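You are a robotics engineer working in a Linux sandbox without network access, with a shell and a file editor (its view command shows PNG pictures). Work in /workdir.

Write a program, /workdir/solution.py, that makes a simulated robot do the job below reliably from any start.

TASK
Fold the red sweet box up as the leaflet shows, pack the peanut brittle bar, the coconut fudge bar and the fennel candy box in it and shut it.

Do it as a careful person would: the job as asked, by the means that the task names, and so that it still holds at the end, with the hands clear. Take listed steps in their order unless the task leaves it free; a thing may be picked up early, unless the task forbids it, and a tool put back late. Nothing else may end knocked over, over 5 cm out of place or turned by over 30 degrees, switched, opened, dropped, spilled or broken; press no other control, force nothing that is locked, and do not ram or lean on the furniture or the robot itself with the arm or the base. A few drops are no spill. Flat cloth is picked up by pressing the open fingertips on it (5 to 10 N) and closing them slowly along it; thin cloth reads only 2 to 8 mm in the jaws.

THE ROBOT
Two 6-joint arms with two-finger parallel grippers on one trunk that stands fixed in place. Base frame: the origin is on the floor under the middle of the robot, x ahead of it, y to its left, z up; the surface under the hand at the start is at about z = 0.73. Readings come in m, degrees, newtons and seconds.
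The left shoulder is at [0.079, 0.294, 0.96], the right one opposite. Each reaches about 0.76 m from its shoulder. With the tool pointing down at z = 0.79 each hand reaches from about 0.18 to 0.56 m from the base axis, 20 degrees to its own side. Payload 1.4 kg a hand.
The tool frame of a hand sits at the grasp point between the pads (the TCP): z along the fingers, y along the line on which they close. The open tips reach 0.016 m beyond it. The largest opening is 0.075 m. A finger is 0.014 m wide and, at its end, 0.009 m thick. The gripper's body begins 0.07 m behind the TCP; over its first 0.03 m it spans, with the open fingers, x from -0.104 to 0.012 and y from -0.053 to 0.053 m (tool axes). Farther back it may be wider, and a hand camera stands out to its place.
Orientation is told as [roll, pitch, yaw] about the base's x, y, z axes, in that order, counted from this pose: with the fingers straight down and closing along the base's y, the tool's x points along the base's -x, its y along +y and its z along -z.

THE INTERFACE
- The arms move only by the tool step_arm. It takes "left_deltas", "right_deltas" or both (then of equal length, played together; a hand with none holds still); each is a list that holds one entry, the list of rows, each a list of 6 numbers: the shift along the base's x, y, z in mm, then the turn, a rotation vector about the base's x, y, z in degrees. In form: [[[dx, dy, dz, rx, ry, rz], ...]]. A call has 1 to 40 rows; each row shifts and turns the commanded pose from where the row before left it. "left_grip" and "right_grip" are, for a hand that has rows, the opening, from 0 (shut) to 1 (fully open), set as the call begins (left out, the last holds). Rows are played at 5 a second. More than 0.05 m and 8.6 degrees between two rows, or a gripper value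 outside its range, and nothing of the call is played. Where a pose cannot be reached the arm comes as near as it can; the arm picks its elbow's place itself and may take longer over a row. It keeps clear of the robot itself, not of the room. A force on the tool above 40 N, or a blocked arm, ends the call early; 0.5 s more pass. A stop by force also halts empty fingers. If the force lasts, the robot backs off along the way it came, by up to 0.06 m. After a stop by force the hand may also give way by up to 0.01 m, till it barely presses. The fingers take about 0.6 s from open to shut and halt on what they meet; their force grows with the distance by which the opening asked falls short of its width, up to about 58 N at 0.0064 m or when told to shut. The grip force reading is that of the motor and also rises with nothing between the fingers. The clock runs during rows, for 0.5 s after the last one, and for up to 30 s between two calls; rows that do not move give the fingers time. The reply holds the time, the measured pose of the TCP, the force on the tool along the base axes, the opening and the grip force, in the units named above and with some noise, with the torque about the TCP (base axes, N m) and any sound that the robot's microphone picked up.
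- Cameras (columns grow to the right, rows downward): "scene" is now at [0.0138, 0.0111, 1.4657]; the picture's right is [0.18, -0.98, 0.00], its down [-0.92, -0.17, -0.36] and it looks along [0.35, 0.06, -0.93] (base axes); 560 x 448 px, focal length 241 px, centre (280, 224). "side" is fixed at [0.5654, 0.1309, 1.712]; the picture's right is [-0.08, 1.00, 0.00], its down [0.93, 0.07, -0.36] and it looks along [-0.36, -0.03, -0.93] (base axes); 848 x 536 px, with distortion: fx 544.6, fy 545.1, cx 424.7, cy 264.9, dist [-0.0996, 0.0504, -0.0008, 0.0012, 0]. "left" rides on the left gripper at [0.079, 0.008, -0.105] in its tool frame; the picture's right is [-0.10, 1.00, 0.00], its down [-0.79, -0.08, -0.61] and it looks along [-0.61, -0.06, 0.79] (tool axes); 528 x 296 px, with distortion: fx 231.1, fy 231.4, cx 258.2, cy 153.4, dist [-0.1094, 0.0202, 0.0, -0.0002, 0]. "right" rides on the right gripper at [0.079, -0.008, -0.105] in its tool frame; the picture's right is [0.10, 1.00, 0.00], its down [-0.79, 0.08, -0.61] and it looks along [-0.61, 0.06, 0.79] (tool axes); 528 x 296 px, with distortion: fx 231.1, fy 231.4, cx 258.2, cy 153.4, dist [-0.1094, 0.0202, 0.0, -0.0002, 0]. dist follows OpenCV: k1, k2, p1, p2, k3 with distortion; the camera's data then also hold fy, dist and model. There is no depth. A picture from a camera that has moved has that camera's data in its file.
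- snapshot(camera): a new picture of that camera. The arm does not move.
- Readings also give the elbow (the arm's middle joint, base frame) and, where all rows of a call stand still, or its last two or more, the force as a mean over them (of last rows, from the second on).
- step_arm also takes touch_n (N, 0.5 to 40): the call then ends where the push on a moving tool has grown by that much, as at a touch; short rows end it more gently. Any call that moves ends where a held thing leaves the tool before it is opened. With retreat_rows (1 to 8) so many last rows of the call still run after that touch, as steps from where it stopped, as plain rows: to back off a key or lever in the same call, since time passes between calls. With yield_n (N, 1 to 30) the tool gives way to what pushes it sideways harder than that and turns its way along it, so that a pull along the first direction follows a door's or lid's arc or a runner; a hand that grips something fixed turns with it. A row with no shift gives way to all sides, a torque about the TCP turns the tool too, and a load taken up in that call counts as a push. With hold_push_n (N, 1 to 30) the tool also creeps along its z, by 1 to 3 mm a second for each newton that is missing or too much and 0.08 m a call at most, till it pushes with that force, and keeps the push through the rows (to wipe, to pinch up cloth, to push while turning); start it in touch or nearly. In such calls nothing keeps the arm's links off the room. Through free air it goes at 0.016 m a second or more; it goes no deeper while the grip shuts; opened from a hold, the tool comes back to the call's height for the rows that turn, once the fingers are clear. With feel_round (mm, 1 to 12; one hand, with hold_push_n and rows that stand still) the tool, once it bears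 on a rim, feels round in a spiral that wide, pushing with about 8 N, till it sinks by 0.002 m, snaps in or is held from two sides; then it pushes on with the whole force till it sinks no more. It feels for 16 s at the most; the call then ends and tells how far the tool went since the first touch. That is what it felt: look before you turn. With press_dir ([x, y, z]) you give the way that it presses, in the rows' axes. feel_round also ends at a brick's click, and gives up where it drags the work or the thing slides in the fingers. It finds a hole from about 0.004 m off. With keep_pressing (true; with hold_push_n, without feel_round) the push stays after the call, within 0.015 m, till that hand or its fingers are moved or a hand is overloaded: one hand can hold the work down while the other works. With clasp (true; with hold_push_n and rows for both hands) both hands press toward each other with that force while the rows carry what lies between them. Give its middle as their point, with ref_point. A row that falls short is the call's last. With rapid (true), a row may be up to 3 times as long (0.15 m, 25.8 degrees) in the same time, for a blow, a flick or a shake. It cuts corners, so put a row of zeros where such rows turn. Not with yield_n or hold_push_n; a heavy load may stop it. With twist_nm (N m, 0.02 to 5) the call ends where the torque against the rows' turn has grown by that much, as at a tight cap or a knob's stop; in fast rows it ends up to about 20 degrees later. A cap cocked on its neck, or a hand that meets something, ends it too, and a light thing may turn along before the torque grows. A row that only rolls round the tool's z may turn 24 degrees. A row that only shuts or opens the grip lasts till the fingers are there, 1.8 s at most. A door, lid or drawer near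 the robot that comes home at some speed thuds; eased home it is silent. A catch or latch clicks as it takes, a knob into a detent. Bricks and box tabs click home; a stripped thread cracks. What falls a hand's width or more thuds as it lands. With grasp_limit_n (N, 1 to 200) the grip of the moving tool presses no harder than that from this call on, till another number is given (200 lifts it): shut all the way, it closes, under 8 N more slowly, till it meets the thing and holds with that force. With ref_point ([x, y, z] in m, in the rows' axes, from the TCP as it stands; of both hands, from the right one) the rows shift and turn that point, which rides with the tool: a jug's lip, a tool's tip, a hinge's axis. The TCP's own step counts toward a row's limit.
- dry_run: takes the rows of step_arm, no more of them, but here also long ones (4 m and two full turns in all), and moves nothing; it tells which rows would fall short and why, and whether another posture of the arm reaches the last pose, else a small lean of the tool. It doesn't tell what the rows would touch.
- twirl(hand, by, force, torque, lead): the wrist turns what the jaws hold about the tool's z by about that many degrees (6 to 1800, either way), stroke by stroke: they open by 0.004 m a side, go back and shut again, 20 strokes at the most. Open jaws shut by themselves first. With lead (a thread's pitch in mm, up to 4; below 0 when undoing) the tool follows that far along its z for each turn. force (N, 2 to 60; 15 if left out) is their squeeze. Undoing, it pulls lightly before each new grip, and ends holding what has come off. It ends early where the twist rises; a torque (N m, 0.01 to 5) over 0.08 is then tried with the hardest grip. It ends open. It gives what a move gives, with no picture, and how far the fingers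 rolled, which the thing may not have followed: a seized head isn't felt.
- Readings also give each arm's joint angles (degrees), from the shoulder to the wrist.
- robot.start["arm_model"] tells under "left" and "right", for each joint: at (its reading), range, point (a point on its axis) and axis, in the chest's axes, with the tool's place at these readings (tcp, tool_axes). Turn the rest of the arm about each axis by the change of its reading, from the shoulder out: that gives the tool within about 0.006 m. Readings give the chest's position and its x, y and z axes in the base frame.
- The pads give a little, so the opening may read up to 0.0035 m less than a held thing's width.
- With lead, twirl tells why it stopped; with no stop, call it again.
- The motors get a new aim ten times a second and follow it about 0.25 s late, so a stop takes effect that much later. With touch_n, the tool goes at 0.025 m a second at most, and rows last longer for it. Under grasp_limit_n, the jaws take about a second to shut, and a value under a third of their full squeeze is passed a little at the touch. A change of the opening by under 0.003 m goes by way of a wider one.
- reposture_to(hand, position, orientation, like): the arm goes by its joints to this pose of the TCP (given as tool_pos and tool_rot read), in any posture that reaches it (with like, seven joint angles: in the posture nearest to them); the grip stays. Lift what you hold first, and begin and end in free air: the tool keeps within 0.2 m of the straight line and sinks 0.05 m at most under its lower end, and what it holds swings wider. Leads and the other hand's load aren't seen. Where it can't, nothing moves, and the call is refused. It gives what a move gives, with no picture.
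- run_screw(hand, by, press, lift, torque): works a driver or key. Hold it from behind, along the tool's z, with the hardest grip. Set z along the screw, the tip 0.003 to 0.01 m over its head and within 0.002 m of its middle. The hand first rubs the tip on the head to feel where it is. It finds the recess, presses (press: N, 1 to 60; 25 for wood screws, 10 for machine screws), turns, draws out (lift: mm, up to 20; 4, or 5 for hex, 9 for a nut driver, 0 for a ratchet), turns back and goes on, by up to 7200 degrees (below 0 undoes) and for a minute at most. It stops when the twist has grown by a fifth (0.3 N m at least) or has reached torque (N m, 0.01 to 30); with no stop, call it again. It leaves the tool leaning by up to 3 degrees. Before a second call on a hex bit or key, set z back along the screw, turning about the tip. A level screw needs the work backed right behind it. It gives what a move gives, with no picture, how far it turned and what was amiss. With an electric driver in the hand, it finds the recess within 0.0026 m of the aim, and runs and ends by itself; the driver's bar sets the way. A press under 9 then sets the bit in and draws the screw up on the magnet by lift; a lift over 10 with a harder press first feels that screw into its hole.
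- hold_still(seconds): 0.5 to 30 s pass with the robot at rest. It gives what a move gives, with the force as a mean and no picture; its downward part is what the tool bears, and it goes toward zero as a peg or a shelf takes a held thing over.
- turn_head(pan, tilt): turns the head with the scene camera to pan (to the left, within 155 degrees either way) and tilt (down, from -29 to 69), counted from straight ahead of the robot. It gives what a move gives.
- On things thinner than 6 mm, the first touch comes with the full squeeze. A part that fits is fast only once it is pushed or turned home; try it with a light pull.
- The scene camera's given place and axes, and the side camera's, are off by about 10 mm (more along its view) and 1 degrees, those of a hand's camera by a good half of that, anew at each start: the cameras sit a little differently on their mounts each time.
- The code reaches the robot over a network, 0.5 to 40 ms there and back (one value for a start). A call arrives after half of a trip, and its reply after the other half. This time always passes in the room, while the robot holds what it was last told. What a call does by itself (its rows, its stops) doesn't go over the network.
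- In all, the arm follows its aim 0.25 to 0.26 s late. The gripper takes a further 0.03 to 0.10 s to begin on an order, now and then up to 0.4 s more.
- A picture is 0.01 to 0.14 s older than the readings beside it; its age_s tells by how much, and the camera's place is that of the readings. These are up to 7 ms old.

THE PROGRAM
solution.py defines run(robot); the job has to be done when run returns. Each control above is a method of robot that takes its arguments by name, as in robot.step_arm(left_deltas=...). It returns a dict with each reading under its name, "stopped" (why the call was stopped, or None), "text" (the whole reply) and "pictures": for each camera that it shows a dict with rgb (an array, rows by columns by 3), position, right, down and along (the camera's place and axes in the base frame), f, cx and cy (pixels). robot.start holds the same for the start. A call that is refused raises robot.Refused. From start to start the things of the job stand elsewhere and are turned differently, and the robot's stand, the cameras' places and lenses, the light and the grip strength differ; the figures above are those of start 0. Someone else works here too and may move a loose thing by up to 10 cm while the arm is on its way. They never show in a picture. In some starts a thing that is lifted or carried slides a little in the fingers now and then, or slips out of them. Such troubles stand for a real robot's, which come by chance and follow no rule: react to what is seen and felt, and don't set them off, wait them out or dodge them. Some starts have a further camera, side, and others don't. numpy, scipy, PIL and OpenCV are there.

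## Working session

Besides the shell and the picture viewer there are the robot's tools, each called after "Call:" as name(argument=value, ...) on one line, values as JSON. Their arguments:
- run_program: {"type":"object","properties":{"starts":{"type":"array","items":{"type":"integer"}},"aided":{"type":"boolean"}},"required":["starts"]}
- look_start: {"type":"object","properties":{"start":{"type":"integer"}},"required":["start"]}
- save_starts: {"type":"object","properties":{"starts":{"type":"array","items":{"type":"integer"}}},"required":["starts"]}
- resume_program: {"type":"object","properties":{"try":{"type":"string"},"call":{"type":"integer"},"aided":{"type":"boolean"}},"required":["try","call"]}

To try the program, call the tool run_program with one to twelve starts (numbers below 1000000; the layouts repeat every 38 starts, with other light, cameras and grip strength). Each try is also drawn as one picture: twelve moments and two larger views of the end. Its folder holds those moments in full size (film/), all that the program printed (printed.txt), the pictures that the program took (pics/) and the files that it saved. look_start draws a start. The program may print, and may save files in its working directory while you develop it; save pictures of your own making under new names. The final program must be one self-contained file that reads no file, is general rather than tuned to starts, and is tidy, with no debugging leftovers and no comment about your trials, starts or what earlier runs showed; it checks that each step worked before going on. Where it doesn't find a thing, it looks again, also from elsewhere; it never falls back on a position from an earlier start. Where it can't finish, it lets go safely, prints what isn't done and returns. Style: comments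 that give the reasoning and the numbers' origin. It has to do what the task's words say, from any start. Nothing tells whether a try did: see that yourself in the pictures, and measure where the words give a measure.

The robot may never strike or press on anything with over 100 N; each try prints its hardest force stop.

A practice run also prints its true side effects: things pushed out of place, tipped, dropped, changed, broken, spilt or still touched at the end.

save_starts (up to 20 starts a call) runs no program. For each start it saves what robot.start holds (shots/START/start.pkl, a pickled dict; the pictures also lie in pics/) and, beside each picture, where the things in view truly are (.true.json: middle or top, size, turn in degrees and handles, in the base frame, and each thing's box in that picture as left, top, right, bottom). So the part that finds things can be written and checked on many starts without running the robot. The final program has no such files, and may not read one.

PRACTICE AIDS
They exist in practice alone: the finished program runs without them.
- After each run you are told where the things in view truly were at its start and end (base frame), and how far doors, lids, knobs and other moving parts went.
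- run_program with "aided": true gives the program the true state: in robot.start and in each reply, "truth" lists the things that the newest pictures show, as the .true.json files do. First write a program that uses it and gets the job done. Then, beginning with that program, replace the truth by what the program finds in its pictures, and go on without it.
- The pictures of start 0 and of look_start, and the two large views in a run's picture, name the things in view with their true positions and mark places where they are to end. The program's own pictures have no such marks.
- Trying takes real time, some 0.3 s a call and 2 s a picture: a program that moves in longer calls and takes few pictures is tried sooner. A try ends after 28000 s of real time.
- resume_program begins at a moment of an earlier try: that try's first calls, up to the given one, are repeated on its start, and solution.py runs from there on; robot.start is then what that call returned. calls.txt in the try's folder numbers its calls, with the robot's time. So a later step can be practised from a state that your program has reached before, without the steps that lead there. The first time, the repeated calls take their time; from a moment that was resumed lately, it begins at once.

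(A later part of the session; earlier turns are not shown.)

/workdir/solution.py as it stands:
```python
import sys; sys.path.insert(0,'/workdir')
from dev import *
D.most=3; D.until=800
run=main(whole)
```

```bash
cd /workdir; ls; wc -l src/*.py dev.py
```

```text
__pycache__
build.py
built.py
core.py
dev.py
dp.py
e1_walls.py
fake.py
feas.py
geo.py
lib0.py
model.py
mont.py
pics
plan.py
runs
shots
solution.py
src
start0
survey.py
t1.py
t10.py
t11.py
t12.py
t13.py
t14.py
t15.py
t16.py
t17.py
t18.py
t19.py
t2.py
t20.py
t21.py
t22.py
t23.py
t24.py
t25.py
t26.py
t27.py
t28.py
t29.py
t3.py
t30.py
t31.py
t32.py
t33.py
t34.py
t35.py
t36.py
t37.py
t38.py
t39.py
t4.py
t5.py
t6.py
t7.py
t8.py
t9.py
v
vis0.py
   170 src/10_geometry.py
    90 src/20_blank.py
   150 src/30_arm.py
   272 src/40_hand.py
   346 src/50_sight.py
   244 src/60_job.py
   204 src/70_place.py
   126 src/75_sweets.py
   457 src/80_fold.py
    44 src/90_run.py
   129 dev.py
  2232 total
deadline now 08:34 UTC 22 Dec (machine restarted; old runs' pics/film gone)
```

```bash
cd /workdir; cat dev.py; cat build.py
```

```text
"""Development hooks: logging, truth, pickled state."""
import sys,os,pickle,time,traceback,json,glob
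sys.path.insert(0,'/workdir')
import built as B
from built import *
np.set_printoptions(precision=1,suppress=True,linewidth=220)
TRUTH={'front':'front wall','back':'back wall','lid':'lid','flap':'tuck flap'}
for n,w in (('','right'),('left ','left')): TRUTH.update({n+'front ear':w+' front ear',n+'back ear':w+' back ear',n+'outer':w+' outer wall',n+'top':w+' wall top',n+'inner':w+' inner wall',n+'wing':w+' lid wing'})
class D: n=0; truth={}; clock=0; log=None; shown={}; verbose=True
def log(*a):
    if D.log is None: D.log=open('log.txt','a')
    print(D.n,f'{D.clock:.0f}s',*a,file=D.log,flush=True)
def take(r):
    for t in r.get('truth') or []: D.truth[t['name'].replace('red sweet box ','')]=t
    D.clock=r.get('clock',D.clock)
def true_box(T=None):
    T=T or D.truth; t=T['red sweet box']; y=t['yaw']; L,R=T.get('left outer wall'),T.get('right outer wall')
    if L and R:
        d=np.array(R['centre'])-L['centre']; y2=atan2(d[1],d[0])
        if abs(wrap(y2-y))<.7: y=y2
    return lying(t['centre'][0]*1000,t['centre'][1]*1000,y)
def true_angles(T=None): T=T or D.truth; return {k:T[n]['now'] for k,n in TRUTH.items() if n in T}
def true_sweet(n,T=None): t=(T or D.truth)[n]; return lying(t['centre'][0]*1000,t['centre'][1]*1000,t['yaw'])
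def state(job):
    return dict(job={k:v for k,v in job.__dict__.items() if k not in ('robot','hands')},hands={s:{k:v for k,v in h.__dict__.items() if k!='job'} for s,h in job.hands.items()},n=D.n,truth=dict(D.truth))
def save(job,tag=''):
    os.makedirs('st',exist_ok=True); pickle.dump(state(job),open(f'st/{D.n:04d}{tag}.pkl','wb'))
def load(path,robot=None):
    S=pickle.load(open(path,'rb')); job=Job.__new__(Job); job.__dict__.update(S['job']); job.robot=robot; job.hands={}
    for s,d in S['hands'].items(): h=Hand.__new__(Hand); h.__dict__.update(d); h.job=job; job.hands[s]=h
    D.n=S['n']; D.truth=S['truth']
    if robot:
        take(robot.start)
        for h in job.hands.values(): h.read(robot.start)
    return job
def _slim(self):
    d={k:v for k,v in self.__dict__.items() if k not in ('redness','card','rgb')}; d['png']=cv2.imencode('.png',self.rgb)[1]; return d
def _fat(self,d):
    self.__dict__.update(d); self.rgb=cv2.imdecode(d['png'],1); del self.png; r,g,_=np.moveaxis(self.rgb.astype(np.float32),-1,0); self.redness=r-1.1*g; self.card=cv2.blur(r-1.8*g,(3,3))>4
View.__getstate__=_slim; View.__setstate__=_fat
def hook(cls,name):
    def deco(f):
        old=getattr(cls,name); setattr(cls,name,lambda *a,**k:f(old,*a,**k)); return f
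    return deco
@hook(Job,'call')
def _(old,job,control,**k):
    r=old(job,control,**k); D.n+=1; take(r)
    odd={k:v for k,v in r.items() if not any(k.endswith(e) for e in ('stopped','text','clock','_pos','_rot','_force','mean force','_torque','_width','angles','_elbow','z of','chest position','chest axes','tilt','truth','pictures','so far','taken'))}
    if odd or r.get('stopped'): log('NOTE',r.get('stopped') or '',odd)
    return r
@hook(Hand,'snap')
def _(old,hand):
    v=old(hand); v.n=D.n; v.truth=dict(D.truth); os.makedirs('views',exist_ok=True); pickle.dump(v,open(f'views/{D.n:04d}.pkl','wb')); return v
def changes():
    now={k:round(v) for k,v in true_angles().items()}; ch={k:v for k,v in now.items() if abs(v-D.shown.get(k,0))>1}; D.shown={**D.shown,**ch}
    return ' '.join(f"{k.replace('left ','L').replace(' ','')}={v}" for k,v in ch.items())
@hook(Hand,'go')
def _(old,hand,*a,**k):
    f=sys._getframe(2)
    while f.f_code.co_name in ('move','go','_','<lambda>','approach'): f=f.f_back
    r=old(hand,*a,**k)
    if D.verbose:
        job=hand.job; s=f'{f.f_code.co_name}:{f.f_lineno} {hand.name[0]}'; pt=hand.point if hand.force.any() else TIP; e=put(hand.pose(),pt)-put(hand.aim,pt)
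        if job.box is not None:
            M=(job.box@hand.mirror)[:3,:3].T; s+=f' {np.rint(put(hand.here(),put(hand.flip,pt))).astype(int)} err{np.rint(M@e).astype(int)}{np.rint(difference(hand.here(),hand.there())[3:]).astype(int)} F{M@hand.force}'
        s+=f' w{hand.width:.1f} {changes()}'
        if D.G is not None: d=place_of(inv(job.box)@D.G@true_box()); s+=f" | box{d} t{D.truth['red sweet box']['tilt']}"
        log(s)
    return r
def main(f):
    def run(robot):
        take(robot.start); t0=time.time()
        try: f(robot)
        except Exception as e:
            log(traceback.format_exc()); print('EXC',D.n,repr(e),traceback.format_exc().split('\n')[-4].strip())
        print('calls',D.n,'clock',round(D.clock),'real',round(time.time()-t0),'cpu',round(time.process_time()))
    return run
# ---- aided tracking: log the tracker's error, fall back on the truth when it is wrong
D.G=None; D.aid=True; D.troubles=0; D.most=6; D.until=1e9
class Enough(Exception): pass
def errors(box,angles,G,T=None):
    tb=G@true_box(T); ta=true_angles(T); d=place_of(inv(tb)@box); e={k:angles[k]-v for k,v in ta.items()}
    for n in ('','left '): e[n+'inner']+=e[n+'top']; e[n+'top']/=4
    return d,e,tb,ta
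@hook(Job,'survey')
def _(old,job):
    old(job)
    if 'red sweet box' in D.truth:
        D.G=job.G=job.box@inv(true_box()); log('SURVEY',place_of(D.G),[(n[:6],place_of(inv(D.G@true_sweet(n))@p)) for n,p in job.sweets.items() if n in D.truth])
    save(job,'survey')
@hook(Job,'track')
def _(old,job,views):
    os.makedirs('looks',exist_ok=True); t=time.process_time()
    pickle.dump(dict(box=job.box,angles=job.angles,changed=job.changed,locked=list(job.locked),packed={n:job.sweets[n] for n in job.packed},views=[v.n for v in views],truth=dict(D.truth),G=D.G,
        hold={s:(h.holding,h.pose()) for s,h in job.hands.items()}),open(f'looks/{D.n:04d}.pkl','wb'))
    fit=old(job,views); s='LOOK '+(f'{fit.matched}/{fit.expected} s{fit.surprise:.0f} cpu{time.process_time()-t:.1f} ' if fit else 'none ')
    if D.G is None:
        log(s,*( [place_of(fit.box)+(0,0,90),' '.join(f"{k.replace('left ','L').replace(' ','')}={v:.0f}" for k,v in fit.angles.items() if abs(v)>3)] if fit else [])); return fit
    d,e,tb,ta=errors(fit.box if fit else job.box,fit.angles if fit else job.angles,D.G); bad={k:round(v) for k,v in e.items() if abs(v)>3.5}
    wrong=not fit or max(abs(v) for v in e.values())>8 or norm(d[:2])>6 or abs(d[2])>2.5
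    log(s,place_of(tb)+(0,0,90),'err',d,bad,'WRONG' if wrong else '')
    if wrong and D.aid:
        class F: box=tb; angles={**job.angles,**ta}
        return F
    return fit
@hook(Job,'recover')
def _(old,job):
    if sys.exc_info()[0]:
        log('TROUBLE',repr(sys.exc_info()[1]),[f'{f.name}:{f.lineno}' for f in traceback.extract_tb(sys.exc_info()[2]) if f.name not in ('_','<lambda>')][1:]); D.troubles+=1
        if D.troubles>D.most: raise Enough('troubles')
    old(job)
def traced(name,after):
    f=getattr(B,name)
    def g(*a,**k): r=f(*a,**k); after(r,*a); return r
    setattr(B,name,g)
traced('best_place',lambda r,job,*a:log('PLACE',r[0]+(0,0,90),[h.name for h in r[1]],rate(job,r[0][None],r[1])))
def _persist(job,reached,step,tries,old=B.persist):
    name=getattr(step,'func',step).__name__+str(getattr(step,'args',[0])[1:]); log('STAGE',name); n=[0]
    def counted():
        n[0]+=1; log('TRY',name,n[0]); D.job=job
        if D.clock>D.until: raise Enough('clock')
        if job.tints: save(job)
        step()
    ok=old(job,reached,counted,tries); D.report.append(f"{name.replace('fold_','')[:14]}:{n[0]}{'' if ok else '!'}"); return ok
B.persist=_persist; D.report=[]
B.print=lambda *a:log('PRINT',*a)
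def whole(robot):
    try: B.run(robot)
    finally: print(' '.join(D.report),'troubles',D.troubles)
import glob,sys
def text(): return '\n\n'.join(open(f).read().rstrip('\n')+'\n' for f in sorted(glob.glob('/workdir/src/*.py')))
if __name__=='__main__':
    open('/workdir/built.py','w').write(text())
    if 'final' in sys.argv: open('/workdir/solution.py','w').write(text())
```

```bash
cd /workdir; cat src/10_geometry.py src/20_blank.py src/30_arm.py
```

```text
"""Fold the red sweet box (a roll-end tray with a tuck lid), pack the three sweets in it and shut it.

Lengths are in mm, angles in degrees, forces in N. The world frame is the robot's base frame with z = 0 on the
table. Poses are 4 x 4 matrices, and most functions take whole arrays of them.

The box frame has its origin in the middle of the box's floor, y toward the lid and x toward the right side wall.
The box is symmetric, so every move is written for the right hand and the right side; the left hand plays it mirrored.
"""
from functools import partial

import cv2
import numpy as np
from scipy.ndimage import distance_transform_edt, map_coordinates
from scipy.optimize import least_squares
from scipy.spatial import cKDTree
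from scipy.spatial.transform import Rotation

DEG = np.pi / 180
TABLE = 730                 # height of the table in the base frame
RIGHT, LEFT = 1, -1
EYE = np.eye(4)
X, Y, Z = np.eye(3)


class Trouble(Exception):
    """A step did not go as planned: the hands let go, and the program looks again before it goes on."""


# ---------------------------------------------------------------------------------------------------- geometry

def sin(a):
    return np.sin(a * DEG)


def cos(a):
    return np.cos(a * DEG)


def atan2(y, x):
    return np.arctan2(y, x) / DEG


def wrap(a):
    return (a + 180) % 360 - 180


def norm(v):
    return np.linalg.norm(v, axis=-1)


def unit(v):
    return v / np.maximum(norm(v), 1e-9)[..., None]


def dot(a, b):
    return (a * b).sum(-1)


def vector(*parts):
    return np.stack(np.broadcast_arrays(*parts), -1).astype(float)


def twist(axis, point=(0, 0, 0)):
    """Generator of the turns about a line."""
    matrix = np.zeros((4, 4))
    matrix[:3, :3] = np.cross(np.eye(3), axis)
    matrix[:3, 3] = -matrix[:3, :3] @ point
    return matrix


def screw(generator, angle):
    angle = np.asarray(angle)[..., None, None]
    return EYE + sin(angle) * generator + (1 - cos(angle)) * (generator @ generator)


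TWISTS = [twist(axis) for axis in (X, Y, Z)]


def rx(angle):
    return screw(TWISTS[0], angle)


def ry(angle):
    return screw(TWISTS[1], angle)


def rz(angle):
    return screw(TWISTS[2], angle)


def shift(offset):
    pose = np.tile(EYE, np.shape(offset)[:-1] + (1, 1))
    pose[..., :3, 3] = offset
    return pose


def frame(x, y, z, origin=(0, 0, 0)):
    pose = shift(origin + 0. * z)
    pose[..., :3, :3] = np.stack([x, y, z], -1)
    return pose


def nudge(step):
    """Pose from a shift and a rotation vector (six numbers)."""
    pose = shift(step[..., :3])
    turns = Rotation.from_rotvec(step[..., 3:].reshape(-1, 3), degrees=True)
    pose[..., :3, :3] = turns.as_matrix().reshape(pose[..., :3, :3].shape)
    return pose


def difference(a, b):
    """The shift and the rotation vector that lead from pose b to pose a."""
    turn = a[..., :3, :3] @ np.swapaxes(b[..., :3, :3], -1, -2)
    turn = Rotation.from_matrix(turn.reshape(-1, 3, 3)).as_rotvec(degrees=True).reshape(turn.shape[:-1])
    return np.concatenate([a[..., :3, 3] - b[..., :3, 3], turn], -1)


def between(a, b, t):
    """Poses on the straight way from a to b."""
    part = nudge(np.multiply.outer(t, difference(b, a)))
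    part[..., :3, :3] = part[..., :3, :3] @ a[:3, :3]
    part[..., :3, 3] += a[:3, 3]
    return part


inv = np.linalg.inv


def put(pose, points):
    """Points (one, or rows of them) carried by a pose or by an array of poses."""
    if np.ndim(points) == 1:
        return pose[..., :3, :3] @ points + pose[..., :3, 3]
    return points @ np.swapaxes(pose[..., :3, :3], -1, -2) + pose[..., None, :3, 3]


def lying(x, y, yaw):
    """Pose of a thing on the table."""
    return shift(vector(x, y, 0)) @ rz(yaw)


def place_of(pose):
    return vector(pose[..., 0, 3], pose[..., 1, 3], atan2(pose[..., 1, 0], pose[..., 0, 0]))


class Grid:
    """Square cells over a rectangle; arrays over it are indexed by x, then y."""

    def __init__(self, low, high, cell):
        self.low, self.cell = np.array(low, float), cell
        xs, ys = (np.arange(a, b, cell) for a, b in zip(low, high))
        self.points = vector(xs[:, None], ys, 0)
        self.shape = np.array(self.points.shape[:2])

    def index(self, points):
        return (points[..., :2] - self.low) / self.cell

    def read(self, values, points):
        i = np.clip(np.rint(self.index(points)).astype(int), 0, self.shape - 1)
        return values[i[..., 0], i[..., 1]]

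    def fill(self, *outlines):
        mask = np.zeros(self.shape, np.uint8)
        for outline in outlines:
            cv2.fillPoly(mask, [np.rint(16 * self.index(outline)[:, ::-1]).astype(np.int32)], 1, shift=4)
        return mask > 0

    def distance(self, mask):
        """Distance from the marked cells; negative among them."""
        return self.cell * (distance_transform_edt(~mask) - distance_transform_edt(mask)).astype(np.float32)


# ---------------------------------------------------------------------------------------------------- the box

CARD = 3                    # thickness; the creases turn about the card's middle


def mirrored(outline):
    return [(-x, y) for x, y in outline[::-1]]


def whole(half):
    return half + mirrored(half)


# The flat blank, measured in rectified pictures. For each panel: its parent, a point of its crease, the direction
# from the crease to its free end, and its outline (counterclockwise). Angles are 0 when flat, positive folded in.
EAR = [(89.9, 62.8), (142, 62.8), (145.3, 65.5), (145.3, 106), (123, 119.5), (89.9, 122.5)]
PANELS = {
    'base': (None, (0, 0), X, whole([(93.3, -59), (93.3, 59)])),
    'front': ('base', (0, -59), -Y, whole([(0, -113.5), (7.4, -116.6), (10.5, -124), (89.9, -123.5), (89.9, -59)])),
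    'back': ('base', (0, 59), Y, whole([(89.9, 59), (89.9, 123.8)])),
    'lid': ('back', (0, 123.8), Y, whole([(82, 123.8), (82, 238.5)])),
    'flap': ('lid', (0, 238.5), Y, whole([(78.3, 238.5), (78.3, 279), (75.8, 288), (69, 294.8), (60, 297.3)])),
}
SIDE_PANELS = {
    'front ear': ('front', (89.9, 0), X, [(x, -y) for x, y in EAR[::-1]]),
    'back ear': ('back', (89.9, 0), X, EAR),
    'outer': ('base', (93.3, 0), X, [(93.3, -60.3), (158.3, -60.3), (158.3, 60.3), (93.3, 60.3)]),
    'top': ('outer', (158.3, 0), X, [(158.3, -56), (165.1, -56), (165.1, 56), (158.3, 56)]),
    'inner': ('top', (165.1, 0), X, [(165.1, -56), (228.5, -54), (228.5, 54), (165.1, 56)]),
    'wing': ('lid', (82, 0), X, [(82, 126.5), (95, 129.5), (108, 137.5), (124, 153.5), (138.5, 175),
                                 (138.5, 212.5), (82, 232)]),
}


def on_side(name, side):
    return 'left ' + name if side == LEFT and name in SIDE_PANELS else name


PANELS |= SIDE_PANELS
PANELS |= {on_side(name, LEFT): (on_side(parent, LEFT), (-x, y), -out, mirrored(outline))
           for name, (parent, (x, y), out, outline) in SIDE_PANELS.items()}
NAMES = list(PANELS)
PARENTS = [NAMES.index(parent or 'base') for parent, _, _, _ in PANELS.values()]
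OUTLINES = [vector(*np.transpose(outline), CARD / 2) for _, _, _, outline in PANELS.values()]
CREASES = np.array([twist(np.cross(out, Z), (*point, CARD / 2)) for _, point, out, _ in PANELS.values()])
RIDES_ON = np.eye(len(NAMES), dtype=bool)           # [i, j]: panel i moves when crease j turns
for child, parent in enumerate(PARENTS):
    RIDES_ON[child] |= RIDES_ON[parent]

SHEET = Grid((-290, -185), (290, 360), 1)
OUTSIDE = [SHEET.distance(SHEET.fill(outline)) for outline in OUTLINES]      # in-plane distance from each panel
MIDDLE = np.array([0, 59, 0.])                      # the flat blank's centre of area


def frames(angles):
    """For each panel, the pose that takes it from the flat blank to its folded place in the box frame."""
    poses = screw(CREASES, [angles.get(name, 0) for name in NAMES])
    for child, parent in enumerate(PARENTS):
        poses[child] = poses[parent] @ poses[child]
    return poses


def panel(name, angles):
    return frames(angles)[NAMES.index(name)]


def corners(angles):
    return np.vstack([put(pose, outline) for pose, outline in zip(frames(angles), OUTLINES)])


def card_distance(points, angles):
    """Distance from points in the box frame to the nearest panel."""
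    nearest = np.inf
    for pose, outside in zip(inv(frames(angles)), OUTSIDE):
        flat = put(pose, points)
        nearest = np.minimum(nearest, np.hypot(np.maximum(SHEET.read(outside, flat), 0), flat[..., 2] - CARD / 2))
    return nearest - CARD / 2


def edge_samples(spacing):
    """Points along all panel outlines, with their outward normals and their panels' numbers."""
    rows = []
    for number, outline in enumerate(OUTLINES):
        for a, b in zip(outline, np.roll(outline, -1, 0)):
            count = int(norm(b - a) / spacing)
            rows += [(*(a + (b - a) * (i + .5) / count), *np.cross(unit(b - a), Z), number) for i in range(count)]
    rows = np.array(rows)
    return rows[:, :3], rows[:, 3:6], rows[:, 6].astype(int)


# ---------------------------------------------------------------------------------------------------- the arms

# The joints are soft. These figures, per joint from the shoulder out, were fitted to the hand cameras' true places.
FRICTION = np.array([.27, .85, .6, .5, .42, .45])       # how far a moving joint trails its command
SAG = np.array([.03, -.1, .35, -.2, 0, .03])            # where it rests, counted from its command
SOFTNESS = 1 / DEG / np.array([72, 65, 80, 12, 12.5, 12.5])     # degrees for each N m of outer load
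FLEX = np.array([0, .05, .01, .48, .86, .71])           # unread bending, degrees for each N m of the arm's weight
GIVE = np.array([.06, .07, .06, .07, .11, .1])          # unread share of the lag behind the command
MASSES = np.array([0, 1.4, 1, .5, .4, .6])              # kg, the link after each joint

# What differs from start to start, with its mean and spread: the six joints' zeros, the shift and turn of the
# shoulder, and the shift and turn of the tool.
ERROR_MEAN = np.array([0, 0, .3, 0, 0, 0, 0, 0, 0, 0, -.85, 0, 1.65, 0, 0, 0, 0, 0])
ERROR_SPREAD = np.array([.3, .4, .4, 3, 2, 3, 12, 4, 4, .2, .3, .2, .5, .5, .5, .3, .3, .3])


class Arm:
    """Where an arm truly is, and which commands put it where it should be."""

    def __init__(self, side, start):
        self.side, self.name = side, 'right' if side == RIGHT else 'left'
        model = start['arm_model'][self.name]
        self.live = [0, 1, 3, 4, 5, 6]                  # the third of the seven listed joints is a dummy
        chest = Z * (1000 * start['chest position'][2] - TABLE)
        self.axes = unit(np.array(model['axis'], float)[self.live])
        self.pivots = 1000 * np.array(model['point'])[self.live] + chest
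        self.twists = np.array([twist(axis, point) for axis, point in zip(self.axes, self.pivots)])
        self.zero = np.array(model['at'])[self.live]
        self.low, self.high = np.array(model['range'], float)[self.live].T
        left, _, right = np.linalg.svd(np.array(model['tool_axes']))
        self.tool = frame(*(left @ right), 1000 * np.array(model['tcp']) + chest)
        self.errors = ERROR_MEAN.copy()
        self.read(start)
        self.reset()

    def read(self, reply):
        roll, pitch, yaw = reply[self.name + '_tool_rot']
        position = 1000 * np.array(reply[self.name + '_tool_pos']) - TABLE * Z
        self.reported = shift(position) @ rz(yaw) @ ry(pitch) @ rx(roll) @ ry(180)
        # The joints are told to 0.1 degree only, so they are trimmed to fit the finer tool position.
        joints = np.array(reply[self.name + '_joint angles'])[self.live]
        pose, axes, points = self.forward(joints)
        lever = np.cross(axes, pose[:3, 3] - points) * DEG
        self.joints = joints + lever @ np.linalg.solve(lever.T @ lever + 12 * np.eye(3), position - pose[:3, 3])
        self.width = 1000 * reply[self.name + '_gripper_width']

    def reset(self):
        """After a stop the robot takes the measured pose as its command."""
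        self.command, self.commanded = self.reported, self.joints
        self.planned, self.lead = self.joints, np.zeros(6)
        self.aim = self.pose()
        self.force, self.point = np.zeros(3), np.zeros(3)

    def forward(self, joints):
        """The ideal arm's tool pose, joint axes and a point on each axis."""
        links = screw(self.twists, joints - self.zero)
        for i in range(1, 6):
            links[..., i, :, :] = links[..., i - 1, :, :] @ links[..., i, :, :]
        axes = dot(links[..., :3, :3], self.axes[:, None])
        points = dot(links[..., :3, :3], self.pivots[:, None]) + links[..., :3, 3]
        return links[..., 5, :, :] @ self.tool, axes, points

    def true(self, joints, lag=0, errors=None):
        """Like forward, with the arm's errors and its bending under its own weight."""
        errors = self.errors if errors is None else errors
        pose, axes, points = self.forward(joints)
        centres = (points + points[..., [0, 2, 3, 4, 4, 5], :]) / 2
        centres[..., 4, :], centres[..., 5, :] = points[..., 5, :], put(pose, -100 * Z)
        outward = np.triu(np.ones((6, 6))) * MASSES
        weight = -9.81e-3 * np.cross(axes, outward @ centres - outward.sum(1)[:, None] * points)[..., 2]
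        lag = lag + np.zeros(6)
        play = .2 * np.tanh(lag / .17) * (np.arange(6) == 0)        # backlash of the first joint
        pose, axes, points = self.forward(joints + errors[..., :6] + FLEX * weight + GIVE * lag + play)
        shoulder = shift(self.pivots[0]) @ nudge(errors[..., 6:12]) @ shift(-self.pivots[0])
        return shoulder @ pose @ nudge(errors[..., 12:]), axes, points

    def pose(self):
        return self.true(self.joints, self.joints - self.commanded)[0]

    def inverse(self, pose):
        """Joint readings for tool poses in closed form, good to a degree or so. The lengths are the arm model's."""
        x, y, z = np.moveaxis(pose[..., :3, :3], -1, 0)
        wrist = put(pose, np.array([-44, 0, -166.3])) - self.errors[6:9] - (*self.pivots[0, :2], self.pivots[1, 2])
        bearing = atan2(wrist[..., 1], wrist[..., 0])
        out, across = vector(cos(bearing), sin(bearing), 0), vector(-sin(bearing), cos(bearing), 0)
        pitch = atan2(dot(z, out), z[..., 2]) % 360
        ahead = cos(pitch)[..., None] * out - sin(pitch)[..., None] * Z
        u, v = norm(wrist[..., :2]) - 20 - 74 * sin(pitch), wrist[..., 2] - 74 * cos(pitch)
        upper, fore, crook = 264, np.hypot(60, 245), atan2(60, 245)
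        stretch = (u * u + v * v - upper ** 2 - fore ** 2) / (2 * upper * fore)
        bend = np.arccos(np.clip(stretch, -1, 1)) / DEG
        shoulder = atan2(u, v) - atan2(fore * sin(bend), upper + fore * cos(bend))
        elbow = bend + crook
        joints = vector(self.side * bearing, shoulder, elbow - 200 * np.maximum(stretch - 1, 0),
                        pitch - shoulder - elbow, np.arccos(np.clip(self.side * dot(z, across), -1, 1)) / DEG,
                        self.side * atan2(-dot(ahead, y), dot(ahead, x)))
        return joints - self.errors[:6]

    def margin(self, joints):
        """Degrees to the nearest joint limit; an elbow under 25 degrees counts as stretched out."""
        return np.minimum(np.minimum(joints - self.low, self.high - joints).min(-1), joints[..., 2] - 25)

    def solve(self, poses, lag=0, joints=None):
        """Joint readings at which the tool truly has these poses, and by how much each pose is missed."""
        joints = self.inverse(poses) if joints is None else joints
        weights = np.array([1, 1, 1, 3.5, 3.5, 3.5])                # a degree counts as 3.5 mm
        for _ in range(10):
            joints = np.clip(joints, self.low + .6, self.high - .6)
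            pose, axes, points = self.true(joints, lag)
            miss = difference(poses, pose) * weights
            if np.abs(miss).max() < .05:
                break
            effect = np.concatenate([np.cross(axes, pose[..., None, :3, 3] - points) * DEG, axes], -1) * weights
            normal = effect @ np.swapaxes(effect, -1, -2) + .003 * np.eye(6)
            joints = joints + np.clip(np.linalg.solve(normal, effect @ miss[..., None])[..., 0], -15, 15)
        return np.clip(joints, self.low + .6, self.high - .6), norm(miss)

    def torques(self, joints, force, point):
        """N m at each joint for a force at a point of the tool."""
        pose, axes, points = self.forward(joints)
        return np.cross(axes, put(pose, point)[..., None, :] - points) @ force / 1000

    def rows(self, poses, force, point):
        """Rows for step_arm that take the tool through the poses while its push changes to the given force.

        Each joint is commanded ahead by its friction, in the direction in which it moves, and by its share of the
        force: that is all that makes the soft arm arrive within a millimetre, or press with a known force.
        """
        joints, miss = self.solve(poses, -self.lead)
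        if miss.max() > 20:
            raise Trouble(f'the {self.name} arm cannot reach')
        share = np.linspace(0, 1, len(poses) + 1)[1:, None]
        load = SOFTNESS * ((1 - share) * self.torques(joints, self.force, self.point)
                           + share * self.torques(joints, force, point))
        joints = self.solve(poses, -self.lead - load, joints)[0]
        pressing = self.force.any()
        last = self.planned if pressing else self.joints
        leads = [self.lead if pressing else self.commanded - self.joints + SAG]
        for change in np.diff(np.vstack([last, joints]), axis=0):
            leads.append(np.clip(leads[-1] + 4 * change, -FRICTION, FRICTION))
        joints = self.solve(poses, -np.array(leads[1:]) - load, joints)[0]
        commanded = np.clip(joints + leads[1:] + load - SAG, self.low + .6, self.high - .6)
        commands = np.concatenate([[self.command], self.forward(commanded)[0]])
        self.command, self.commanded, self.planned, self.lead = commands[-1], commanded[-1], joints[-1], leads[-1]
        self.aim, self.force, self.point = poses[-1], force, point
        rows = difference(commands[1:], commands[:-1])
        parts = 1 + np.maximum(norm(rows[:, :3]) / 49, norm(rows[:, 3:]) / 8.5).astype(int)     # a row's limits
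        return np.repeat(rows / parts[:, None], parts, 0)
```

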